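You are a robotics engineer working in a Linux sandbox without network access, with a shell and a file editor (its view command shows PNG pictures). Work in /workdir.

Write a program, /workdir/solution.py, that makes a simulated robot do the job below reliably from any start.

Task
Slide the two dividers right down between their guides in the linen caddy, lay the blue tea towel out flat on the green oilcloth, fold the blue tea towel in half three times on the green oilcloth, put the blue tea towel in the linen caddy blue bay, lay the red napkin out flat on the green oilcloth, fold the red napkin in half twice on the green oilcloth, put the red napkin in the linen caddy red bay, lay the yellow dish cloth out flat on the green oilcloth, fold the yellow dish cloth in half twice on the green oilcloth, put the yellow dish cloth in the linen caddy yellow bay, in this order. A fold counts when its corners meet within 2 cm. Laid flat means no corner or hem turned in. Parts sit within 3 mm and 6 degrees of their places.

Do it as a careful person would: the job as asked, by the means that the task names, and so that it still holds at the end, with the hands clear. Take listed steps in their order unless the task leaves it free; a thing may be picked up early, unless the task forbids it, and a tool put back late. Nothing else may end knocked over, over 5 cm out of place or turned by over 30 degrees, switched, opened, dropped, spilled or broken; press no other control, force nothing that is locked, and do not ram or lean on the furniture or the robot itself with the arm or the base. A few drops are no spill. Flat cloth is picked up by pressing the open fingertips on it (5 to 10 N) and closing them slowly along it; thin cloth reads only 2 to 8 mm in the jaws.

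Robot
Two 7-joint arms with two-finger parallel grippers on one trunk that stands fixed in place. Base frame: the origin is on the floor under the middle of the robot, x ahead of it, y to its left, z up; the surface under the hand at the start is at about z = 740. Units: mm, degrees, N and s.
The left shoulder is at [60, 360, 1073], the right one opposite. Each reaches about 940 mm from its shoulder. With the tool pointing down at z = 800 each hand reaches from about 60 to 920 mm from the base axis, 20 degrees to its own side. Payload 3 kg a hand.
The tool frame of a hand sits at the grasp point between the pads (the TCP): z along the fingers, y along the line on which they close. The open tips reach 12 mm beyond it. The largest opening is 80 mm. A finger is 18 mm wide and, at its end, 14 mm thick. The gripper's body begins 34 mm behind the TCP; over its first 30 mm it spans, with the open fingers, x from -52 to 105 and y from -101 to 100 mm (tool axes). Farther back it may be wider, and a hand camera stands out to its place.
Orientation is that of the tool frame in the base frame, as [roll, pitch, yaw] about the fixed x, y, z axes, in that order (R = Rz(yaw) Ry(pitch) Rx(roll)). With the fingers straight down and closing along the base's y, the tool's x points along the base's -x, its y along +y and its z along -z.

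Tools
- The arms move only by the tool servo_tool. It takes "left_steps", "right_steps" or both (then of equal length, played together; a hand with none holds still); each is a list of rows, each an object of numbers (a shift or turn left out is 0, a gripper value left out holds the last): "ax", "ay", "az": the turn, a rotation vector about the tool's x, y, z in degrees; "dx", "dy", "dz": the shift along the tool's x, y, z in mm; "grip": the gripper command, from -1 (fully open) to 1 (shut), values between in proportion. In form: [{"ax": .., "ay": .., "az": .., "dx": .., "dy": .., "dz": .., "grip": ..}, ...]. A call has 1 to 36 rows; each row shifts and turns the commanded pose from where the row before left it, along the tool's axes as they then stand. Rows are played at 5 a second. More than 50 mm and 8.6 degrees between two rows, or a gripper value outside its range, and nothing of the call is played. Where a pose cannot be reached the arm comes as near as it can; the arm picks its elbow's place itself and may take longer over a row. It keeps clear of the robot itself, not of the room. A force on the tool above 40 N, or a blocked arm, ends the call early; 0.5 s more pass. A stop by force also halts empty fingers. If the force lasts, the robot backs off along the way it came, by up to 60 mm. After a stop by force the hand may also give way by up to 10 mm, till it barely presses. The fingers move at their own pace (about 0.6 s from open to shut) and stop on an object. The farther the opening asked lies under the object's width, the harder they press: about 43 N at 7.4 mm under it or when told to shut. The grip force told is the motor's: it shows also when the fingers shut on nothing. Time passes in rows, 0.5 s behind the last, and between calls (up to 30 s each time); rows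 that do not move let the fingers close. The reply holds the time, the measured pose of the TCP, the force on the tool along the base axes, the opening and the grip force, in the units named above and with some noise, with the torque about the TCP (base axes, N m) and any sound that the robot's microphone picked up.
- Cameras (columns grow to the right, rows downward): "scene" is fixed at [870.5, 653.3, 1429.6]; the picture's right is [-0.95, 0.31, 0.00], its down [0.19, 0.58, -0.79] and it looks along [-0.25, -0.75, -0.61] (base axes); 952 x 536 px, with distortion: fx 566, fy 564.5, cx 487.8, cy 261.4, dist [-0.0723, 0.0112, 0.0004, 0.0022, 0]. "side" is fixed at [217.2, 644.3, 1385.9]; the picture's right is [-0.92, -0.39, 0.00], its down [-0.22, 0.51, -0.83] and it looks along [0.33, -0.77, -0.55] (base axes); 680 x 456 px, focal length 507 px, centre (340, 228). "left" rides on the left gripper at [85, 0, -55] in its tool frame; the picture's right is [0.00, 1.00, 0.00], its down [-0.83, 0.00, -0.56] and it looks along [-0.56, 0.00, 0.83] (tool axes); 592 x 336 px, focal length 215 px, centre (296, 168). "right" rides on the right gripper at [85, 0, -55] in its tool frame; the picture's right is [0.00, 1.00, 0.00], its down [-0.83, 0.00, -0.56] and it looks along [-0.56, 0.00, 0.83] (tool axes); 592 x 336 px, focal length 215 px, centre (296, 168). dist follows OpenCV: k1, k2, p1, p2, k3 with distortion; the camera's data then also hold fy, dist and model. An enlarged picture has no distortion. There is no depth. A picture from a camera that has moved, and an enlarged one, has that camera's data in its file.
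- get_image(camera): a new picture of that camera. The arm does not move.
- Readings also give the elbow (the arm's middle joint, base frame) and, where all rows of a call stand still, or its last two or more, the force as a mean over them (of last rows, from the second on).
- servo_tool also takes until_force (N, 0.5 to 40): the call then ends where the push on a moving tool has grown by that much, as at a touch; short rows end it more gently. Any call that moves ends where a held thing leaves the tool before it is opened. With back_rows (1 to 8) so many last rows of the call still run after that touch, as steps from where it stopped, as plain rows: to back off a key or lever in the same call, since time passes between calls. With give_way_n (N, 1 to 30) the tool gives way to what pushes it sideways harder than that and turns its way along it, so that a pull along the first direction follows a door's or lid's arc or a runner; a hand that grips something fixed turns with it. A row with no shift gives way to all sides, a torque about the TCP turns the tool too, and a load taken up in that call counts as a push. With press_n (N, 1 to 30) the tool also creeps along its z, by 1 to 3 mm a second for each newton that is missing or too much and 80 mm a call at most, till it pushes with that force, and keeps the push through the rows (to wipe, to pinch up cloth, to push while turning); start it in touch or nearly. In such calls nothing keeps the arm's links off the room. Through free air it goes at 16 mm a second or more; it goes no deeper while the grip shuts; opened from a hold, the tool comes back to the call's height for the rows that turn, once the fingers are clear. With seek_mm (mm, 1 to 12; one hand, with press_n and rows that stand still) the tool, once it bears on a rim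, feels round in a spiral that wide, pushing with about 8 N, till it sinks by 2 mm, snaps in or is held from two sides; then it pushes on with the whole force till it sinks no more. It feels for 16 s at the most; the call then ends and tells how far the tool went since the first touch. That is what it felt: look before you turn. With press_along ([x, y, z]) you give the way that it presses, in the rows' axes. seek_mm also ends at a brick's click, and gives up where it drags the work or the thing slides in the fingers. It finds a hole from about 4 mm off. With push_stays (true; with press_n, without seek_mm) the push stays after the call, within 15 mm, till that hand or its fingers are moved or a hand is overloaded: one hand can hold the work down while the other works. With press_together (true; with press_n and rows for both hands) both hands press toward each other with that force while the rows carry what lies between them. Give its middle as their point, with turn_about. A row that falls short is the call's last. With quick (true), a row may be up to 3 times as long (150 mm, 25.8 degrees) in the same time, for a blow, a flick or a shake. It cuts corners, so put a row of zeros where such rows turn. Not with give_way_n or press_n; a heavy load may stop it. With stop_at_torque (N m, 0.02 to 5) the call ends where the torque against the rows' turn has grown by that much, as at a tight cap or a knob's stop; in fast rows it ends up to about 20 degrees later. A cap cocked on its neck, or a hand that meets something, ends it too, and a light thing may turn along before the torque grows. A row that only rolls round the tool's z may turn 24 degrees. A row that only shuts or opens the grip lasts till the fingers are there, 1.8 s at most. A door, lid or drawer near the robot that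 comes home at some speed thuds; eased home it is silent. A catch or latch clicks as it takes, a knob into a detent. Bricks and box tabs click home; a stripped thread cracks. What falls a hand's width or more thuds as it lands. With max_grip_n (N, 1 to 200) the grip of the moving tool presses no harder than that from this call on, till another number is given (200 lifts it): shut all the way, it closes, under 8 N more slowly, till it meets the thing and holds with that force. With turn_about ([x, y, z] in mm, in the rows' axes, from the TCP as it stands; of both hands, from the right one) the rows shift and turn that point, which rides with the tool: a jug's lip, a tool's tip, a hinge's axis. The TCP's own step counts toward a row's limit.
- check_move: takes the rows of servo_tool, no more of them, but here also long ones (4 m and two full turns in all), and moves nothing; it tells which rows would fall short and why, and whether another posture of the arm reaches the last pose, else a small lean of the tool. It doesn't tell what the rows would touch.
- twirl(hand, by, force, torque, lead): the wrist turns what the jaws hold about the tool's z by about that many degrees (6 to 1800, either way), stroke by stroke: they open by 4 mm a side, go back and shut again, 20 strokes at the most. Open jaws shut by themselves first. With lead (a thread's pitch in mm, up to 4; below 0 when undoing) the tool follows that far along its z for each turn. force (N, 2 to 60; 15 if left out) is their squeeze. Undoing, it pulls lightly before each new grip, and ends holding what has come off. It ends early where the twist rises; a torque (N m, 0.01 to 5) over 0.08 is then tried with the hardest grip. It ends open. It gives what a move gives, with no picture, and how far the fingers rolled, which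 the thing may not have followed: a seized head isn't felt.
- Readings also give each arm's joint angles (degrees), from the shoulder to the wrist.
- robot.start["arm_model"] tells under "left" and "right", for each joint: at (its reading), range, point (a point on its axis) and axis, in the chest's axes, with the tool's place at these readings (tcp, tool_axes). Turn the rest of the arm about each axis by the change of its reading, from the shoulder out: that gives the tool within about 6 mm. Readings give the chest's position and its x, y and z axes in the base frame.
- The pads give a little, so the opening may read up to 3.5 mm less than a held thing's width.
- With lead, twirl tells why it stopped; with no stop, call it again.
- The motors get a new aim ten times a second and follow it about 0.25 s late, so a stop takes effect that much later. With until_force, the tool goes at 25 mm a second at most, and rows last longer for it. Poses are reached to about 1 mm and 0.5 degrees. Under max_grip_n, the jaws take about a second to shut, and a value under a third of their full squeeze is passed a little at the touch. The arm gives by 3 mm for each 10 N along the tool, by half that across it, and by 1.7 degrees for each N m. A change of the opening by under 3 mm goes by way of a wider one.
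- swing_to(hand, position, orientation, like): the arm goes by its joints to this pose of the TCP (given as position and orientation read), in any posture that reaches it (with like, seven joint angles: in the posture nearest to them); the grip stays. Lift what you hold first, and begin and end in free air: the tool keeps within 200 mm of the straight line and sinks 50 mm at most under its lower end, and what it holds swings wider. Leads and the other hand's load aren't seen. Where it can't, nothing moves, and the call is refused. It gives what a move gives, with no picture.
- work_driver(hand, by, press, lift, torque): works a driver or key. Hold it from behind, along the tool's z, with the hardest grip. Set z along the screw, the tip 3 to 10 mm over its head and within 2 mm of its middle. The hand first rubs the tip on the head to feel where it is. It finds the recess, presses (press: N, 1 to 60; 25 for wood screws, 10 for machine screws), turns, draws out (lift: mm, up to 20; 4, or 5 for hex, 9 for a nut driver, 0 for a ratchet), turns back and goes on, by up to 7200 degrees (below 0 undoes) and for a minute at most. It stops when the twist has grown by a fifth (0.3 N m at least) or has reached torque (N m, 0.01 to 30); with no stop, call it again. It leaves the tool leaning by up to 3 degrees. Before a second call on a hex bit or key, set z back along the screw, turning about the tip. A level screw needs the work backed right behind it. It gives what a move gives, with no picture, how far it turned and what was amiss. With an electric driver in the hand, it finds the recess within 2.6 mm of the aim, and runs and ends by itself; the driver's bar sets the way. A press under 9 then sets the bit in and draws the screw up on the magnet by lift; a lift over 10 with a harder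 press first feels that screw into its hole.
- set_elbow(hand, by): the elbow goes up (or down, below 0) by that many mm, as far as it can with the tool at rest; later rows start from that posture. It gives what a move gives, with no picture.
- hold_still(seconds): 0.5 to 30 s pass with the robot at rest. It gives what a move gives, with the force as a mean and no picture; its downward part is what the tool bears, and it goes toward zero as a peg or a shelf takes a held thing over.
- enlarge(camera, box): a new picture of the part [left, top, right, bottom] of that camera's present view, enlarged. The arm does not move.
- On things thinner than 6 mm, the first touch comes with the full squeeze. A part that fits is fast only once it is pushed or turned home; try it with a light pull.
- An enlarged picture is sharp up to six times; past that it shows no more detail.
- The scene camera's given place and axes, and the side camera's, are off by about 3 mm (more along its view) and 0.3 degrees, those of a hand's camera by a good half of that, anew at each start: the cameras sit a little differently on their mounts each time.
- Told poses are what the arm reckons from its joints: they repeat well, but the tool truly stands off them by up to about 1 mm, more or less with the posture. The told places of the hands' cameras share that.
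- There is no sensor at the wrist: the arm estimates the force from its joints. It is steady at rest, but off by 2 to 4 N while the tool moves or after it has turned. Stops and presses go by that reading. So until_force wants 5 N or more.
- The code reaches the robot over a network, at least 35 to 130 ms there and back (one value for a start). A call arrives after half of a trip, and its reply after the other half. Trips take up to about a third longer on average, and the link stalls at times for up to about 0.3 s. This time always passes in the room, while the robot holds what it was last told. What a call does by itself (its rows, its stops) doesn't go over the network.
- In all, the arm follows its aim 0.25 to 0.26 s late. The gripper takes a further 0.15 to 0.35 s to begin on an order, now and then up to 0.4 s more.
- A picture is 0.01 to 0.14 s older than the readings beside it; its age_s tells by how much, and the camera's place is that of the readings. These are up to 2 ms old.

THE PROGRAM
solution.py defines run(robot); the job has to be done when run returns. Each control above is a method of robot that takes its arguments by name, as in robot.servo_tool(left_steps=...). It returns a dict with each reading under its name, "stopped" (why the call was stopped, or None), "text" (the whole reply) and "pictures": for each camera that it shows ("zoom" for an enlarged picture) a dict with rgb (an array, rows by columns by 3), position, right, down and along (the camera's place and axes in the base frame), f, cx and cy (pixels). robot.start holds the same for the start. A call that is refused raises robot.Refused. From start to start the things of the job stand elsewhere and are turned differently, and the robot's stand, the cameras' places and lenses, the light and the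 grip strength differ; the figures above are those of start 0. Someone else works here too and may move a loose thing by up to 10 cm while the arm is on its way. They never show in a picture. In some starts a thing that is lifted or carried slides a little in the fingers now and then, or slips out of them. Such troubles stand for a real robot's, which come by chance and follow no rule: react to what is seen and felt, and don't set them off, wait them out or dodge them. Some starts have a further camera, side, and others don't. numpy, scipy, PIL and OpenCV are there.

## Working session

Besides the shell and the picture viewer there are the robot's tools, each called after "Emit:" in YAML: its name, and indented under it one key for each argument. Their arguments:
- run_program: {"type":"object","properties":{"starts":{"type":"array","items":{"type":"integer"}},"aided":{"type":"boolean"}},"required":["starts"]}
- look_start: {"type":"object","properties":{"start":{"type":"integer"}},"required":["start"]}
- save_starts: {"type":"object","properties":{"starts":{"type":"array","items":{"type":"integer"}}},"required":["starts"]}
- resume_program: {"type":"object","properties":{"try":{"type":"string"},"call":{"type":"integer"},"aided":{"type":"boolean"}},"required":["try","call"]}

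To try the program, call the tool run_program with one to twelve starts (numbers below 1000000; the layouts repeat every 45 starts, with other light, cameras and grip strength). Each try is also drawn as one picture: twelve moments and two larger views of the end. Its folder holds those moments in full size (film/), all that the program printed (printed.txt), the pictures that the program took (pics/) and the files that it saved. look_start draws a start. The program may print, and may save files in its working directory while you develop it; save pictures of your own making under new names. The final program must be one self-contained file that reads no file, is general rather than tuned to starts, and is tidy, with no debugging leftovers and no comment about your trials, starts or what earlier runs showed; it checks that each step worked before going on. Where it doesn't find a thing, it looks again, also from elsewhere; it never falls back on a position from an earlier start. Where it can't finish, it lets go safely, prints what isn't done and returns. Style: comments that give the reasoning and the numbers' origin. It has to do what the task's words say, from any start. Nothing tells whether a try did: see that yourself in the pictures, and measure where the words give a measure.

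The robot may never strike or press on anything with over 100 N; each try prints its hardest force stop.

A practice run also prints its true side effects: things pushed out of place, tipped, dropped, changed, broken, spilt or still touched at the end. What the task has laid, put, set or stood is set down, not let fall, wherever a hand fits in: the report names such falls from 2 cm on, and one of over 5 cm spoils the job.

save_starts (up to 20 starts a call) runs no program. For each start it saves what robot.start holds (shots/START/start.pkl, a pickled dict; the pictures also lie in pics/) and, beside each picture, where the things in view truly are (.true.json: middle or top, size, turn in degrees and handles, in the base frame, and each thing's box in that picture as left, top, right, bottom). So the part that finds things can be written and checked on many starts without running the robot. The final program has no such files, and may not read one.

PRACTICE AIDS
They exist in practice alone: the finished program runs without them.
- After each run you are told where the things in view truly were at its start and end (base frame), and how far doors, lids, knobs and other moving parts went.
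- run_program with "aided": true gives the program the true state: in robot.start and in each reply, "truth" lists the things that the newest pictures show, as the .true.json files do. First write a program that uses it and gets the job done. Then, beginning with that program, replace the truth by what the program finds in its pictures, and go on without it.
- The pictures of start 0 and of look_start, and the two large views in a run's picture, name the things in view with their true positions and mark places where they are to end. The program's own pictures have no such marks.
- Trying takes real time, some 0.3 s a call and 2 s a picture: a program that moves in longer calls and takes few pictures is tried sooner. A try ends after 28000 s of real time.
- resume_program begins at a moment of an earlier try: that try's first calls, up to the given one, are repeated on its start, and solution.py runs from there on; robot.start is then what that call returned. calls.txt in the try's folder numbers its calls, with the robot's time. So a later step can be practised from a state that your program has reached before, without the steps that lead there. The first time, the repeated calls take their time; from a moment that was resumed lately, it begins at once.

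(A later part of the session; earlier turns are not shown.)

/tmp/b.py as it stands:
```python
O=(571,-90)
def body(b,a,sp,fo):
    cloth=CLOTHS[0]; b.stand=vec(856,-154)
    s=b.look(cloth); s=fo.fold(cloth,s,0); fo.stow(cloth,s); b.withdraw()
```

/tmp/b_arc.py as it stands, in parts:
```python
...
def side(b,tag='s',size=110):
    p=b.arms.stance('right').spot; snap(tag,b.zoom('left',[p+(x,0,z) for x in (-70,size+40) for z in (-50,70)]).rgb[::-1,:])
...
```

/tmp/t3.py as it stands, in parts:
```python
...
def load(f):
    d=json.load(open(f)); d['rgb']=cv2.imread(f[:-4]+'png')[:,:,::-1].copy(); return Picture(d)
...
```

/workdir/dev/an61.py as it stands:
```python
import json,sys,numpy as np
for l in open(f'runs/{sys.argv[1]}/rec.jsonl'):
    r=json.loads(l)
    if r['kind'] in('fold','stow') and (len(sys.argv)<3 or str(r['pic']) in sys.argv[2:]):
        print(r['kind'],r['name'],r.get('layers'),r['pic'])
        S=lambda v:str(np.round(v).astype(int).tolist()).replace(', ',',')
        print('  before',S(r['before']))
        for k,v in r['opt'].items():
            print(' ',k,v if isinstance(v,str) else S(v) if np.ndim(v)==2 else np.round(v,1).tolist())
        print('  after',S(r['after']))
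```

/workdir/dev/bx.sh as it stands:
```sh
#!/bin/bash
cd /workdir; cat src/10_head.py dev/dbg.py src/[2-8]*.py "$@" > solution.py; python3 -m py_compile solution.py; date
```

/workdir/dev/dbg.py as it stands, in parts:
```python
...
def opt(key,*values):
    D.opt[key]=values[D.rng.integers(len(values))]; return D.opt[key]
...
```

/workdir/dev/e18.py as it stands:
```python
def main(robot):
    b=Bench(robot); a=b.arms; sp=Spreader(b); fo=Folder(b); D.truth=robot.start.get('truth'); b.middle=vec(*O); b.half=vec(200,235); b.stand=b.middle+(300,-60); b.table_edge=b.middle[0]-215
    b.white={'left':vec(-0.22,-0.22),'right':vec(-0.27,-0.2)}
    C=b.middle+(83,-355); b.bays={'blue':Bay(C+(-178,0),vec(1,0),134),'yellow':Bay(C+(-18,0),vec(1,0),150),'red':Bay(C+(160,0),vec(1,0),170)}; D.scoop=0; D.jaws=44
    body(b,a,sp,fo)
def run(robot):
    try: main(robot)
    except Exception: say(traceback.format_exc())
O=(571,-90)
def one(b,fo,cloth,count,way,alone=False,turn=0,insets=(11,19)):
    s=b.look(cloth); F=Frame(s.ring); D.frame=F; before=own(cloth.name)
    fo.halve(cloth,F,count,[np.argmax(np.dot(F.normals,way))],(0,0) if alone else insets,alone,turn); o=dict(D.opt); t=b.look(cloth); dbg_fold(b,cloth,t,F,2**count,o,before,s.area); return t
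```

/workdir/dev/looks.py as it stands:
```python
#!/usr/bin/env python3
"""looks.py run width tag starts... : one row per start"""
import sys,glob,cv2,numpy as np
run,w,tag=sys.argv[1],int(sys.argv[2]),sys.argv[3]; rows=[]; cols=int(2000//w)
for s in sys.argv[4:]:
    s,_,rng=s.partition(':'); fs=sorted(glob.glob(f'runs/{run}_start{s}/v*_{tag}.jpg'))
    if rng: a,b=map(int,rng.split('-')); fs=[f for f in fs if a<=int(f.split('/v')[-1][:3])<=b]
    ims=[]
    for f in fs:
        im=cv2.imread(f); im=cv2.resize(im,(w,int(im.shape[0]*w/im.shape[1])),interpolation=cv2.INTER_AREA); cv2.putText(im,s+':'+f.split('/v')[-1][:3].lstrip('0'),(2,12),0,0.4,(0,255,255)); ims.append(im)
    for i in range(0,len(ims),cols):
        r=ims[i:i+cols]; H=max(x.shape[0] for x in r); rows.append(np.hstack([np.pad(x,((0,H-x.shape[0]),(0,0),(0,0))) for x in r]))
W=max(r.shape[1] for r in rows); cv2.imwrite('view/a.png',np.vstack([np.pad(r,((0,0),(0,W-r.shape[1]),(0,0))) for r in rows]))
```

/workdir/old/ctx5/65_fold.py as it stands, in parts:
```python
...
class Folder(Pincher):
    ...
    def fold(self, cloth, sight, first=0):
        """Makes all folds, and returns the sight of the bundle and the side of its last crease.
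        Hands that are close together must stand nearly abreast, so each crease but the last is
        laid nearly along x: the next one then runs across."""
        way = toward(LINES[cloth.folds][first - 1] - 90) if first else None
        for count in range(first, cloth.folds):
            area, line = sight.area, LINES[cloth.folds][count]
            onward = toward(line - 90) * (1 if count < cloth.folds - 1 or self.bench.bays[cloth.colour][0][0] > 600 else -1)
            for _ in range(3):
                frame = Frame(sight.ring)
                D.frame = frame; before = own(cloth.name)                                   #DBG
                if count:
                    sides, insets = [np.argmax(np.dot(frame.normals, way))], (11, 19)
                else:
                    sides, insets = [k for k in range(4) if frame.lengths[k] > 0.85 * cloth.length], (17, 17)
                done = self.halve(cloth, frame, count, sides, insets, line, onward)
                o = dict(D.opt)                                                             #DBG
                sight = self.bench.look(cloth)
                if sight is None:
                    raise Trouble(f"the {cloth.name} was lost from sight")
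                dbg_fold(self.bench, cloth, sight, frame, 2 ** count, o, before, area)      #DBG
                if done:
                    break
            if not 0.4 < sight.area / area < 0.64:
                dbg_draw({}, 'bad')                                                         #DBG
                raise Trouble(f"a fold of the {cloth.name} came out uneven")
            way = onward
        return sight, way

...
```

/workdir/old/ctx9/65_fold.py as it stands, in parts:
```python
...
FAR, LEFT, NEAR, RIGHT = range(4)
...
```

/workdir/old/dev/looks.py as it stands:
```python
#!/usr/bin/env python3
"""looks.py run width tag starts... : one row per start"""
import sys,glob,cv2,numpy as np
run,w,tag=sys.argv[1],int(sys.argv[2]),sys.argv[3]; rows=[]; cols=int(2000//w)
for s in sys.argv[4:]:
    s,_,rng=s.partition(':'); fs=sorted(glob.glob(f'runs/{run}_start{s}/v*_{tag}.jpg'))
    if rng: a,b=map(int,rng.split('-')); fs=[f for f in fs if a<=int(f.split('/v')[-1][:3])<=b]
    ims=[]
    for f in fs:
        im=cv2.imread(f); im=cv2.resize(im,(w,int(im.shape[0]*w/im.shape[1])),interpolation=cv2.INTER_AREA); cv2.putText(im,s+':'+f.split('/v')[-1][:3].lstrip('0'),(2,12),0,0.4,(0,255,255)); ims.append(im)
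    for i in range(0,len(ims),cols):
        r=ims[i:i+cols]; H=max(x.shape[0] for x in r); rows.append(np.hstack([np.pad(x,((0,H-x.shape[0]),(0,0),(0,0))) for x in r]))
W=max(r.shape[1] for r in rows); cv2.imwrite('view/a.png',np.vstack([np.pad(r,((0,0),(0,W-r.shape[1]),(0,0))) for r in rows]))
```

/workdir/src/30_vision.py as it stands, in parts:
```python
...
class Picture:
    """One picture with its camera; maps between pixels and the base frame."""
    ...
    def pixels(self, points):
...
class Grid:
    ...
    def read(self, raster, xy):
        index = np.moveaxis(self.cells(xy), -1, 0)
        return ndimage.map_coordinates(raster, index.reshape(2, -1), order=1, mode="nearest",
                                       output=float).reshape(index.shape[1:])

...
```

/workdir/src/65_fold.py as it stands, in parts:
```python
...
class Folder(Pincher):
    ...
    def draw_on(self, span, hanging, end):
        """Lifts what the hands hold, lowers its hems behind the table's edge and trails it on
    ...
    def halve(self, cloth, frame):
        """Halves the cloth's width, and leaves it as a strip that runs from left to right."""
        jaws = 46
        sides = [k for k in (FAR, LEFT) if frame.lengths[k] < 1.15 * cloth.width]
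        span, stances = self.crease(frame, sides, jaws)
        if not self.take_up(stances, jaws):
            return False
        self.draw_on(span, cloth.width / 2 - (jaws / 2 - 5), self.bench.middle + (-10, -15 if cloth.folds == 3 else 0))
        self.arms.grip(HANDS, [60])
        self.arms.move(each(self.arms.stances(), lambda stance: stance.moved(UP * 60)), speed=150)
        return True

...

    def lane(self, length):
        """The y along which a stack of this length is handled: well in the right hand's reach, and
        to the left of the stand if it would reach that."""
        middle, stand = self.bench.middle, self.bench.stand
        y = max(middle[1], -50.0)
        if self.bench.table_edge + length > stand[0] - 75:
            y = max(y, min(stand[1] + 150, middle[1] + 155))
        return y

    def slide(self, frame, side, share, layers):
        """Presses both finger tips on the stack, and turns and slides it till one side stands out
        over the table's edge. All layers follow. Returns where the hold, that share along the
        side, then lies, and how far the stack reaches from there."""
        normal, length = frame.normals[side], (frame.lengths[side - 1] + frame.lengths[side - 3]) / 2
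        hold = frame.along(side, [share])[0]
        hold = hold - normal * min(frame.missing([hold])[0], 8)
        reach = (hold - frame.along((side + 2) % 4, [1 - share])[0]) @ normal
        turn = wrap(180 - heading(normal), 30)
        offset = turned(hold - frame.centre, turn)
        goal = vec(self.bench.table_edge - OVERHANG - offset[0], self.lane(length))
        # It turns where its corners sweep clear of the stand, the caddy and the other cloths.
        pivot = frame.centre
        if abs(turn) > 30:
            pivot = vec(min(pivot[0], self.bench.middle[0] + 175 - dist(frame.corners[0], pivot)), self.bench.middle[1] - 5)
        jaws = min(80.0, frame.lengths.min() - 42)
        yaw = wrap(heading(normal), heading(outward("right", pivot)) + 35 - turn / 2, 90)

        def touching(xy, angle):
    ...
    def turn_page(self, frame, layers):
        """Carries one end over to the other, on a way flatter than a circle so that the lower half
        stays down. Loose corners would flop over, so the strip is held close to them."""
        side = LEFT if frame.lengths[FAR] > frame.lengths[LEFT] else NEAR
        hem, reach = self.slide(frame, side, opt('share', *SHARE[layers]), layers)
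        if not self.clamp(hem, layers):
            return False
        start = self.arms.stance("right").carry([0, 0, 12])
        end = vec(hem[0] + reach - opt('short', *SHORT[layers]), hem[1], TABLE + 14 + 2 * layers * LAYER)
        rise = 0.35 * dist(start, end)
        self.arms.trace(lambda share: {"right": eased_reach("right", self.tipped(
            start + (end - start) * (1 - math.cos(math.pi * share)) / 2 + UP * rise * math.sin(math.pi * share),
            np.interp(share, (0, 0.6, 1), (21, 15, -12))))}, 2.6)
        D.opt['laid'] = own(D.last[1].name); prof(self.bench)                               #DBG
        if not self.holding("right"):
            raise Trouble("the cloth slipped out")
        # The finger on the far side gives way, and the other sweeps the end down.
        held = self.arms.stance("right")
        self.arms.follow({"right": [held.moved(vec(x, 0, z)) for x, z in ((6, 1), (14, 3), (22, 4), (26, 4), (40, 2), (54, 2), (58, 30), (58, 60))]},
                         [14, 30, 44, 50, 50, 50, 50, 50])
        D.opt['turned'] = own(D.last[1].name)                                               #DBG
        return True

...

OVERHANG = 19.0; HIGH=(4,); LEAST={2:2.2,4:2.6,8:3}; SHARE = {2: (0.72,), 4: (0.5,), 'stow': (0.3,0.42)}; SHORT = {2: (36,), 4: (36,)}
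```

View /workdir/view/a.png

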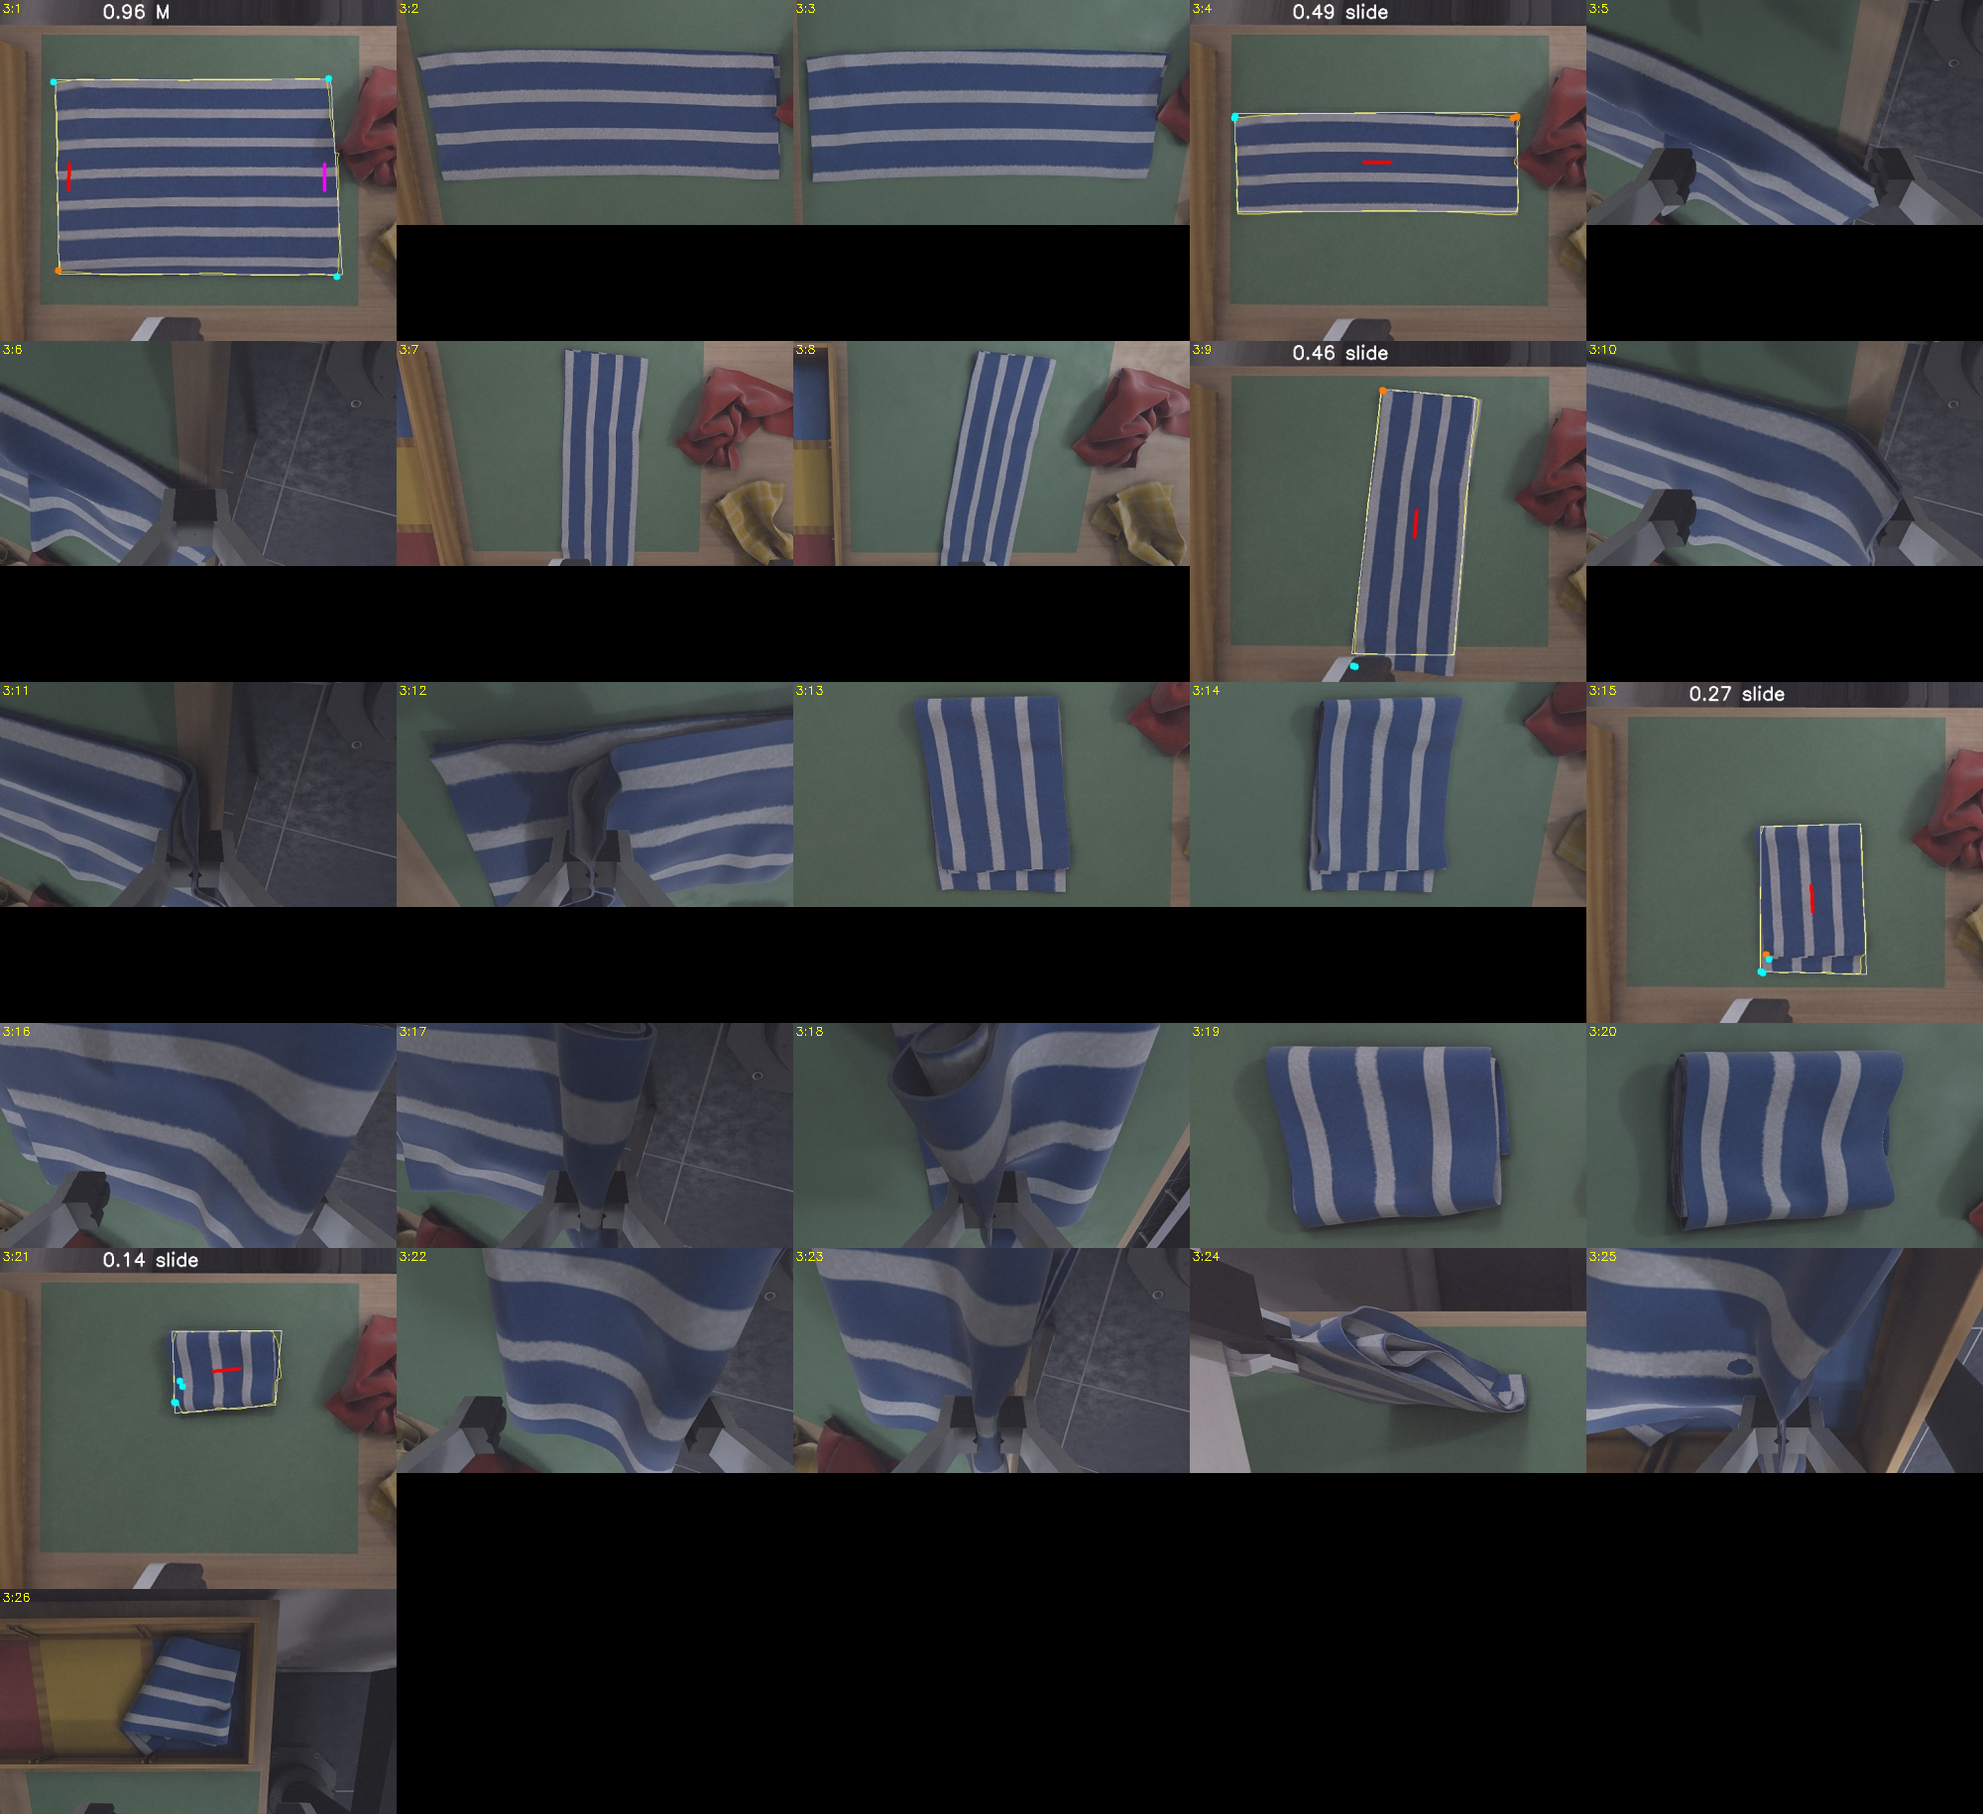

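```bash
cd /workdir; python3 - <<'E'
import re
def sub(f,a,b):
    s=open(f).read(); assert s.count(a)==1,(f,a,s.count(a)); open(f,'w').write(s.replace(a,b))
f='src/65_fold.py'
sub(f,'''"""Halves the cloth's width, and leaves it as a strip that runs from left to right."""''','''"""Halves the cloth's length, and leaves it with its hems on the near side."""''')
sub(f,"if frame.lengths[k] < 1.15 * cloth.width]","if frame.lengths[k] > 0.85 * cloth.length]")
sub(f,"self.draw_on(span, cloth.width / 2 - (jaws / 2 - 5), self.bench.middle + (-10, -15 if cloth.folds == 3 else 0))","self.draw_on(span, cloth.length / 2 - (jaws / 2 - 5), self.bench.middle - (10, 0))")
s=open(f).read(); a=s.index('    def lane('); b=s.index('    def slide('); s=s[:a]+s[b:]; open(f,'w').write(s)
sub(f,"normal, length = frame.normals[side], (frame.lengths[side - 1] + frame.lengths[side - 3]) / 2","normal = frame.normals[side]")
sub(f,"self.lane(length))","max(self.bench.middle[1], -50.0))")
sub(f,'''        side = LEFT if frame.lengths[FAR] > frame.lengths[LEFT] else NEAR
        hem, reach = self.slide(frame, side, opt('share', *SHARE[layers]), layers)
''','''        side = LEFT if frame.lengths[FAR] > frame.lengths[LEFT] else NEAR
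        hem, reach = self.slide(frame, side, 1 - opt('inset', *INSET[layers]) / frame.lengths[side], layers)
''')
sub(f,"SHORT = {2: (36,), 4: (36,)}","SHORT = {2: (36,), 4: (46,)}; INSET={2:(42,),4:(73,)}")
E
dev/bx.sh dev/e18.py /tmp/b.py
```

```text
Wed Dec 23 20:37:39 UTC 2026
```

Emit:
resume_program:
  try: "009_start3"
  call: 32
  aided: true

```text
start 3: the program ran to its end; ended at 155 s after 67 calls; force stops 0; side effects: none; picture: runs/066_start3/film.png
truly, at the start (base frame, mm): divider middle [853.0, -146.0, 769.0], turned 83.0 degrees; divider middle [902.0, -152.0, 769.0], turned 83.0 degrees; blue tea towel middle [644.0, -101.0, 758.0], its own corners [[604.0, -214.0, 742.0], [602.0, -99.0, 741.0], [692.0, -20.0, 741.0], [787.0, -167.0, 742.0]], 27% lying open; green oilcloth top [571.0, -90.0, 740.0], turned 90.0 degrees; linen caddy blue bay top [476.0, -445.0, 746.0], turned 90.0 degrees; red napkin middle [509.0, 199.0, 759.0], its own corners [[517.0, 115.0, 741.0], [598.0, 196.0, 768.0], [541.0, 328.0, 752.0], [432.0, 155.0, 741.0]], 28% lying open; linen caddy red bay top [814.0, -445.0, 746.0], turned 90.0 degrees; yellow dish cloth middle [739.0, 265.0, 754.0], its own corners [[854.0, 272.0, 753.0], [804.0, 287.0, 741.0], [624.0, 312.0, 741.0], [703.0, 159.0, 742.0]], 37% lying open; linen caddy yellow bay top [636.0, -445.0, 746.0], turned 90.0 degrees; linen caddy middle [654.0, -445.0, 762.0], turned -90.0 degrees; green baguette pizza middle [566.0, 461.0, 761.0], turned 88.0 degrees; serving board middle [566.0, 495.0, 746.0], turned 90.0 degrees; red baguette pizza middle [566.0, 529.0, 761.0], turned 93.0 degrees; divider stand middle [877.0, -149.0, 750.0], turned 83.0 degrees
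truly, at the end (base frame, mm): divider middle [852.0, -146.0, 769.0], turned 83.0 degrees; divider middle [902.0, -152.0, 769.0], turned 83.0 degrees; blue tea towel middle [506.0, -382.0, 771.0], its own corners [[454.0, -321.0, 794.0], [444.0, -324.0, 794.0], [462.0, -315.0, 772.0], [457.0, -318.0, 762.0]], 16% lying open; green oilcloth top [571.0, -90.0, 740.0], turned 90.0 degrees; linen caddy blue bay top [476.0, -445.0, 746.0], turned 90.0 degrees; red napkin middle [510.0, 199.0, 758.0], its own corners [[534.0, 105.0, 741.0], [598.0, 196.0, 768.0], [541.0, 328.0, 752.0], [432.0, 155.0, 741.0]], 28% lying open; linen caddy red bay top [814.0, -445.0, 746.0], turned 90.0 degrees; yellow dish cloth middle [739.0, 265.0, 754.0], its own corners [[854.0, 272.0, 753.0], [804.0, 287.0, 741.0], [624.0, 312.0, 741.0], [703.0, 159.0, 742.0]], 37% lying open; linen caddy yellow bay top [636.0, -445.0, 746.0], turned 90.0 degrees; linen caddy middle [654.0, -445.0, 762.0], turned -90.0 degrees; green baguette pizza middle [566.0, 461.0, 761.0], turned 88.0 degrees; serving board middle [566.0, 495.0, 746.0], turned 90.0 degrees; red baguette pizza middle [566.0, 529.0, 761.0], turned 93.0 degrees
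```

```bash
cd /workdir; python3 dev/an61.py 066_start3; cat runs/066_start3/log.txt | tail -8;  python3 dev/looks.py 066 330 '*' 3
```

```text
fold blue 1 3
  before [[718,-295,756],[727,113,743],[436,101,741],[441,-302,744]]
  act M
  gaps [2.7, 3.1]
  shut [[728,-277,755],[729,93,742],[437,84,741],[442,-285,745]]
  up [[717,-106,753],[731,-77,757],[448,-75,758],[437,-92,756]]
  upgap [2.7, 2.7]
  laid [[464,64,741],[468,64,742],[466,-224,745],[461,-232,741]]
  after [[464,64,741],[468,64,742],[466,-224,745],[461,-232,741]]
fold blue 2 9
  before [[464,64,741],[468,64,742],[466,-224,745],[461,-232,741]]
  inset 42
  act slide
  slid [[348,-151,726],[337,-147,739],[625,-145,745],[632,-150,741]]
  edge 356.0
  hold [337.0, -115.4]
  reach 294.6
  low -13
  high 4
  gaps [2.7]
  shut [[354,-147,741],[339,-141,769],[623,-146,745],[630,-151,741]]
  short 36
  laid [[586,-149,754],[589,-143,787],[623,-147,745],[630,-151,741]]
  turned [[608,-151,761],[629,-145,771],[627,-146,744],[635,-150,741]]
  after [[608,-151,761],[629,-145,771],[627,-146,744],[635,-150,741]]
fold blue 4 15
  before [[608,-151,761],[629,-145,771],[627,-146,744],[635,-150,741]]
  inset 73
  act slide
  slid [[551,-10,765],[547,-4,774],[551,0,744],[558,6,741]]
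  edge 356.0
  hold [337.0, -56.6]
  reach 204.5
  low -13
  high 4
  gaps [4.3]
  shut [[529,0,761],[529,6,771],[540,0,744],[547,6,741]]
  short 46
  laid [[529,5,756],[527,17,760],[539,0,744],[545,6,741]]
  turned [[530,6,755],[527,18,758],[539,0,744],[545,6,741]]
  after [[530,6,755],[527,18,758],[539,0,744],[545,6,741]]
stow blue None 21
  before [[530,6,755],[527,18,758],[539,0,744],[545,6,741]]
  share 0.3
  act slide
  slid [[345,-98,754],[349,-108,760],[335,-91,743],[330,-96,734]]
  edge 356.0
  hold [337.0, -21.6]
  reach 99.0
  low -13
  high 4
  gaps [4.3]
  shut [[353,-94,756],[357,-108,756],[344,-90,743],[338,-95,739]]
  up [[391,-64,746],[389,-77,746],[387,-54,743],[380,-59,741]]
  upgap 3.9
  laid [[453,-323,795],[443,-326,795],[461,-316,772],[456,-318,762]]
  after [[454,-321,794],[444,-324,794],[462,-315,772],[457,-318,762]]
    ~~~~^^^^^^^^^^^
  File "solution.py", line 2336, in body
    s=b.look(cloth); s=fo.fold(cloth,s,0); fo.stow(cloth,s); b.withdraw()
                                           ~~~~~~~^^^^^^^^^
  File "solution.py", line 2291, in stow
    raise Trouble(f"the {cloth.name} hangs out of its bay")
<run_path>.Trouble: the blue tea towel hangs out of its bay
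```

View /workdir/view/a.png

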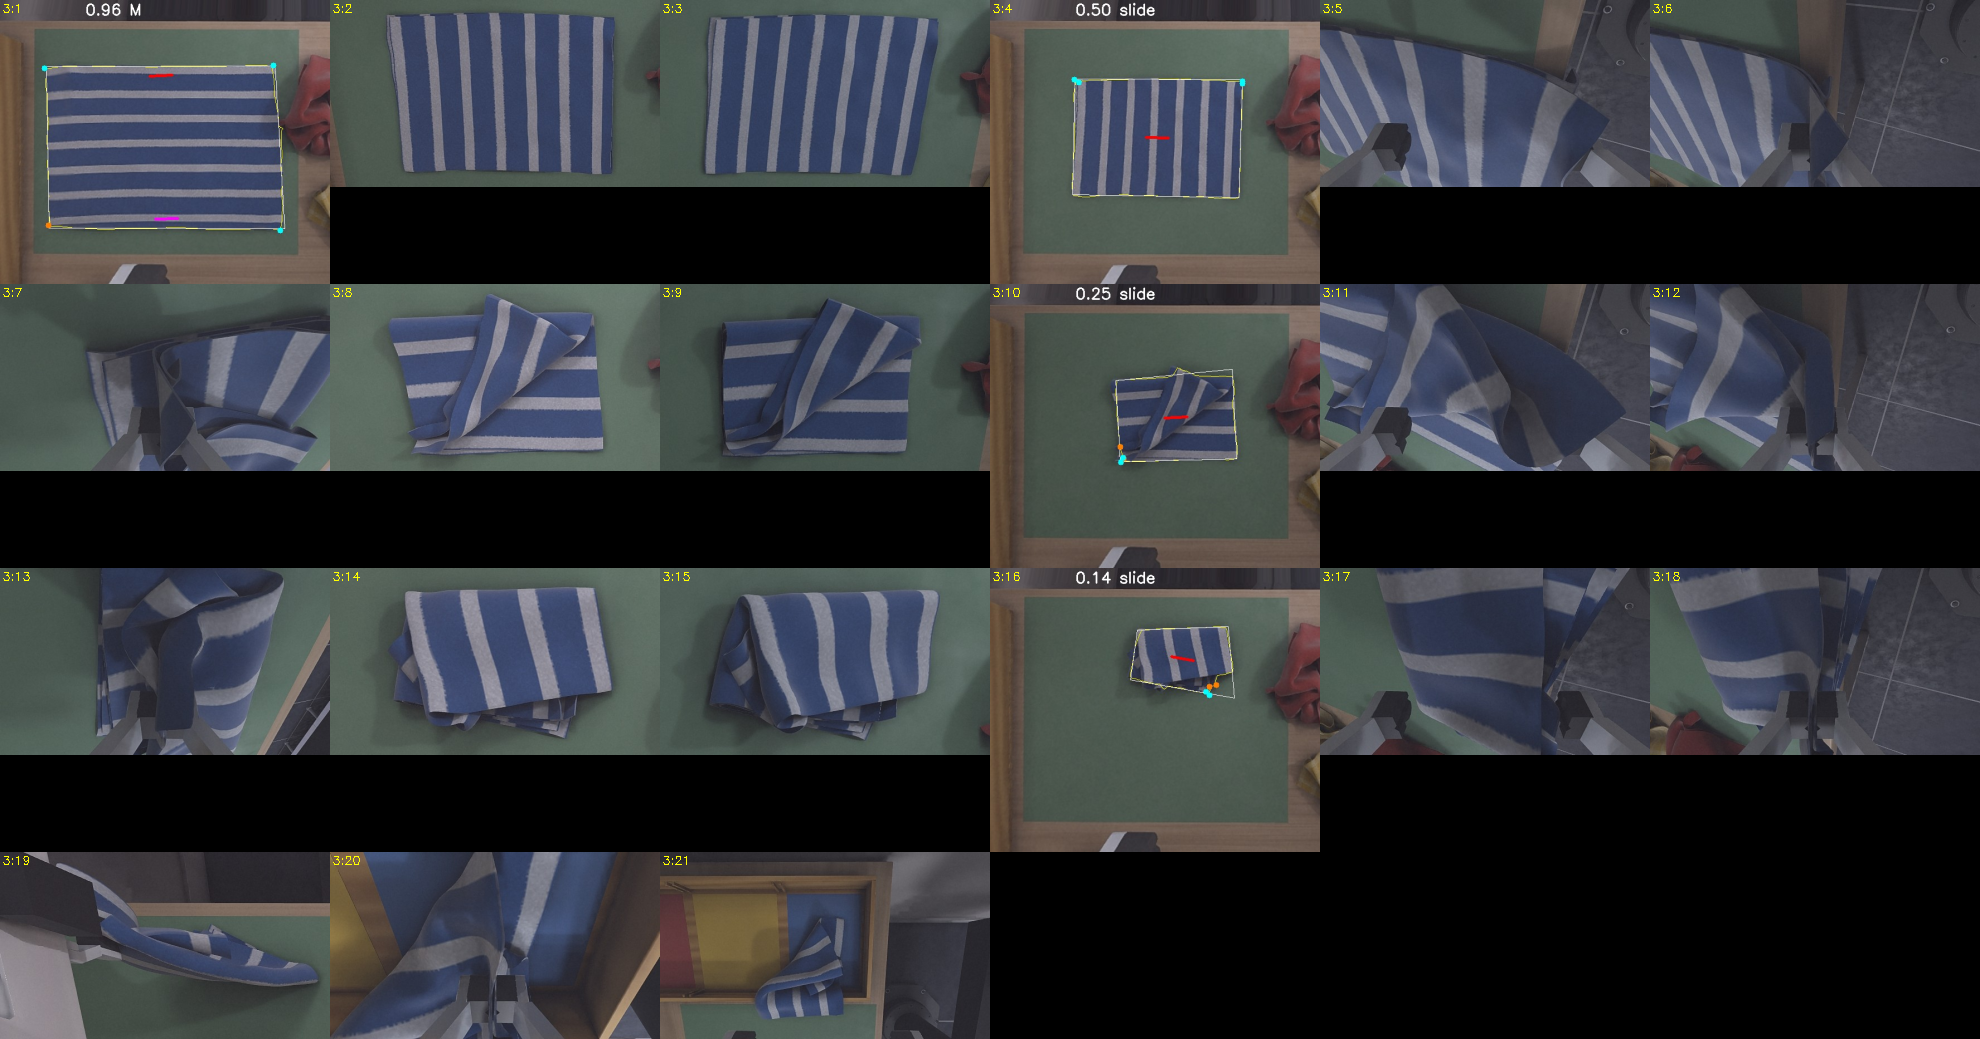

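```bash
cd /workdir; python3 dev/an59.py 058 | grep ' S '; sed -n '/def stow/,$p' old/ctx11/65_fold.py | head -60
```

```text
90 51 r S bite 44 g [3.2] 2.8 19 [23, 76, 54, 55, 54] 49 top [26, 25, 25] astray 0
90 82 y S bite 36 g [10.4] 3.6 5 [7, 38, 23, 22, 21] 21 top [25, 25, 24] astray 0
91 69 r S bite 44 g [5.1] 2.1 17 [22, 43, 38, 37, 38] 42 top [30, 30, 24] astray 0
93 73 r S bite 36 g [10.2] 10.2 80 [79, 46, 21, 21, 19] 16 top [24, 23, 22] astray 0
94 68 r S bite 36 g [2.3] 2.3 10 [13, 28, 17, 17, 17] 17 top [32, 25, 21] astray 0
95 49 b S bite 44 g [10.8] 6.7 32 [30, 46, 90, 90, 93] 95 top [34, 34, 34] astray 0
95 75 r S bite 36 g [9.8] 3.1 14 [14, 61, 20, 19, 21] 18 top [39, 26, 22] astray 0
95 101 y S bite 36 g [9.1] 3.6 14 [14, 51, 18, 17, 17] 13 top [32, 32, 31] astray 0
99 50 b S bite 44 g [7.5] 7.0 15 [13, 31, 51, 52, 53] 61 top [29, 29, 29] astray 0
99 73 r S bite 44 g [3.2] 3.0 37 [39, 33, 28, 26, 29] 31 top [27, 25, 23] astray 0
99 97 y S bite 44 g [11.0] 11.0 11 [13, 30, 68, 68, 68] 62 top [27, 26, 20] astray 0
103 48 b S bite 44 g [7.6] 6.3 10 [9, 43, 110, 112, 112] 113 top [28, 26, 24] astray 0
103 75 r S bite 44 g [3.3] 3.3 4 [11, 51, 27, 27, 27] 25 top [25, 23, 23] astray 0
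103 109 y S bite 36 g [4.3] 4.0 33 [33, 63, 40, 39, 40] 40 top [38, 32, 24] astray 0
108 54 b S bite 44 g [10.5] 4.1 5 [5, 44, 66, 68, 68] 76 top [41, 34, 26] astray 0
108 79 r S bite 44 g [4.9] 2.4 118 [107, 30, 14, 14, 14] 17 top [25, 24, 21] astray 0
108 107 y S bite 36 g [4.6] 3.8 39 [39, 56, 79, 79, 79] 78 top [46, 24, 23] astray 0
109 65 r S bite 44 g [2.9] 2.9 101 [102, 59, 26, 26, 26] 31 top [30, 27, 26] astray 0
119 88 r S bite 44 g [2.0] 2.0 186 [179, 114, 173, 166, 163] 110 top [55, 55, 59] astray 1788
    def stow(self, cloth, sight):
        """Takes the bundle by its last crease, which holds all layers, and trails it into its bay."""
        hand, (bay, _, room) = "right", self.bench.bays[cloth.colour]
        frame, layers = Frame(sight.ring), 2 ** cloth.folds
        bite = opt('bite', *BITES['stow'])
        D.frame = frame; before = own(cloth.name)                                           #DBG
        length = frame.lengths[[FAR, NEAR]].mean()
        if not self.scoop(frame, bite, layers):
            return False
        hanging = length - bite
        high = self.bench.HIGH_EDGE + 12 + hanging + 20
        self.arms.glide({hand: self.arms.stance(hand).level(high)}, 1.4)
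        sideshot(self.bench, hand, hanging); D.opt['up'] = own(cloth.name); D.opt['upgap'] = self.arms.gap(hand)   #DBG
        # The hand starts over the bay's end that is nearer to the caddy's middle.
        way = -1 if bay[0] < self.bench.middle[0] else 1
        last = bay[0] + way * (hanging - length / 2 + 8)
        first = bay[0] - way * (room / 2 + 29)

        def placed(x, z):
            return {hand: eased_reach(hand, Stance(vec(x, bay[1], z), -90 * way))}

        self.arms.glide(placed(first, high), 2.2)
        top, low = TABLE + 30 + 12 + hanging, TOUCH + 6 + layers * LAYER + 10
        self.arms.glide(placed(first, top), 0.6)
        self.arms.trace(lambda share: placed(first + (last - first) * share, np.interp(share, (0, 0.35, 1), (top, top - 12, low))), 2.0)
        D.opt['laid'] = own(cloth.name); prof(self.bench)                                   #DBG
        if not self.holding(hand):
            raise Trouble("the cloth slipped out")
        self.arms.grip([hand], [40])
        self.arms.move({hand: eased_reach(hand, self.arms.stance(hand).level(self.bench.CRUISE + 20))}, speed=200)
        prof(self.bench); D.opt['preiron'] = own(cloth.name); D.opt['pretop'] = thing(cloth.name)['top_z']   #DBG
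        self.iron(vec(bay[0] + way * min(length / 2 - 16, room / 2 - 12), bay[1]), 0, layers, FLOOR - TABLE)
        D.opt['ironed'] = own(cloth.name); D.opt['irontop'] = thing(cloth.name)['top_z']     #DBG
        self.stroke(hand, vec(bay[0] + way * (length / 2 - 44), bay[1]), placed(last, low)[hand], 1, min(76, length - 50),
                    FLOOR - TABLE + layers * LAYER)
        astray = self.bench.astray_in_caddy(cloth)[1].sum()
        dbg_stow(self.bench, cloth, bay, before, astray)                                    #DBG
        if astray > 1500:
            raise Trouble(f"the {cloth.name} hangs out of its bay")
        return True

BITES = {2: (40,), 4: (44,), 'stow': (36, 44)}; SHORT = {2: (-4, 2), 4: (6, 12)}
```

```bash
cd /workdir; ls runs/066_start3/pics | tail -4; ls shots/ | head -50 | tr '\n' ' '; python3 - <<'E'
import json,glob,cv2,numpy as np,sys
src=open('/workdir/src/10_head.py').read()+open('/workdir/src/20_arms.py').read()+open('/workdir/src/30_vision.py').read()
exec(src)
ims=[]
for d,cy in (('runs/066_start3',-445),('runs/058_start94',-495),('runs/058_start91',-395),('runs/058_start99',-445)):
    fs=sorted(glob.glob(d+'/pics/*zoom*.json'))
    for f in fs[::-1]:
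        j=json.load(open(f))
        if j['position'][1]<cy+40 and j['position'][2]>1000: break
    im=cv2.imread(f[:-5]+'.png'); P=Picture(j)
    for dy,c in ((-108,(0,255,0)),(-130,(0,255,255)),(-150,(0,0,255)),(-170,(255,0,255))):
        p=P.pixels(np.array([[j['position'][0]-40,cy+dy,740],[j['position'][0]+40,cy+dy,740]])); cv2.line(im,tuple(np.int32(p[0])),tuple(np.int32(p[1])),c,1)
    ims.append(cv2.resize(im,(800,int(800*im.shape[0]/im.shape[1])))[:330]); print(f,j['position'])
cv2.imwrite('view/a.png',np.vstack([np.hstack(ims[:2]),np.hstack(ims[2:])]))
E
```

```text
119_zoom.json
119_zoom.png
124_zoom.json
124_zoom.png
0 1 10 11 12 13 14 15 16 17 18 19 2 20 21 22 23 24 25 26 27 28 29 3 30 31 32 33 34 35 36 37 38 39 4 40 41 42 43 44 45 46 47 5 6 7 8 9 runs/066_start3/pics/124_zoom.json [475.6, -433.2, 1080.0]
runs/058_start94/pics/556_zoom.json [766.0, -484.9, 1079.7]
runs/058_start91/pics/555_zoom.json [762.6, -385.6, 1081.4]
runs/058_start99/pics/644_zoom.json [538.2, -439.1, 1080.0]
```

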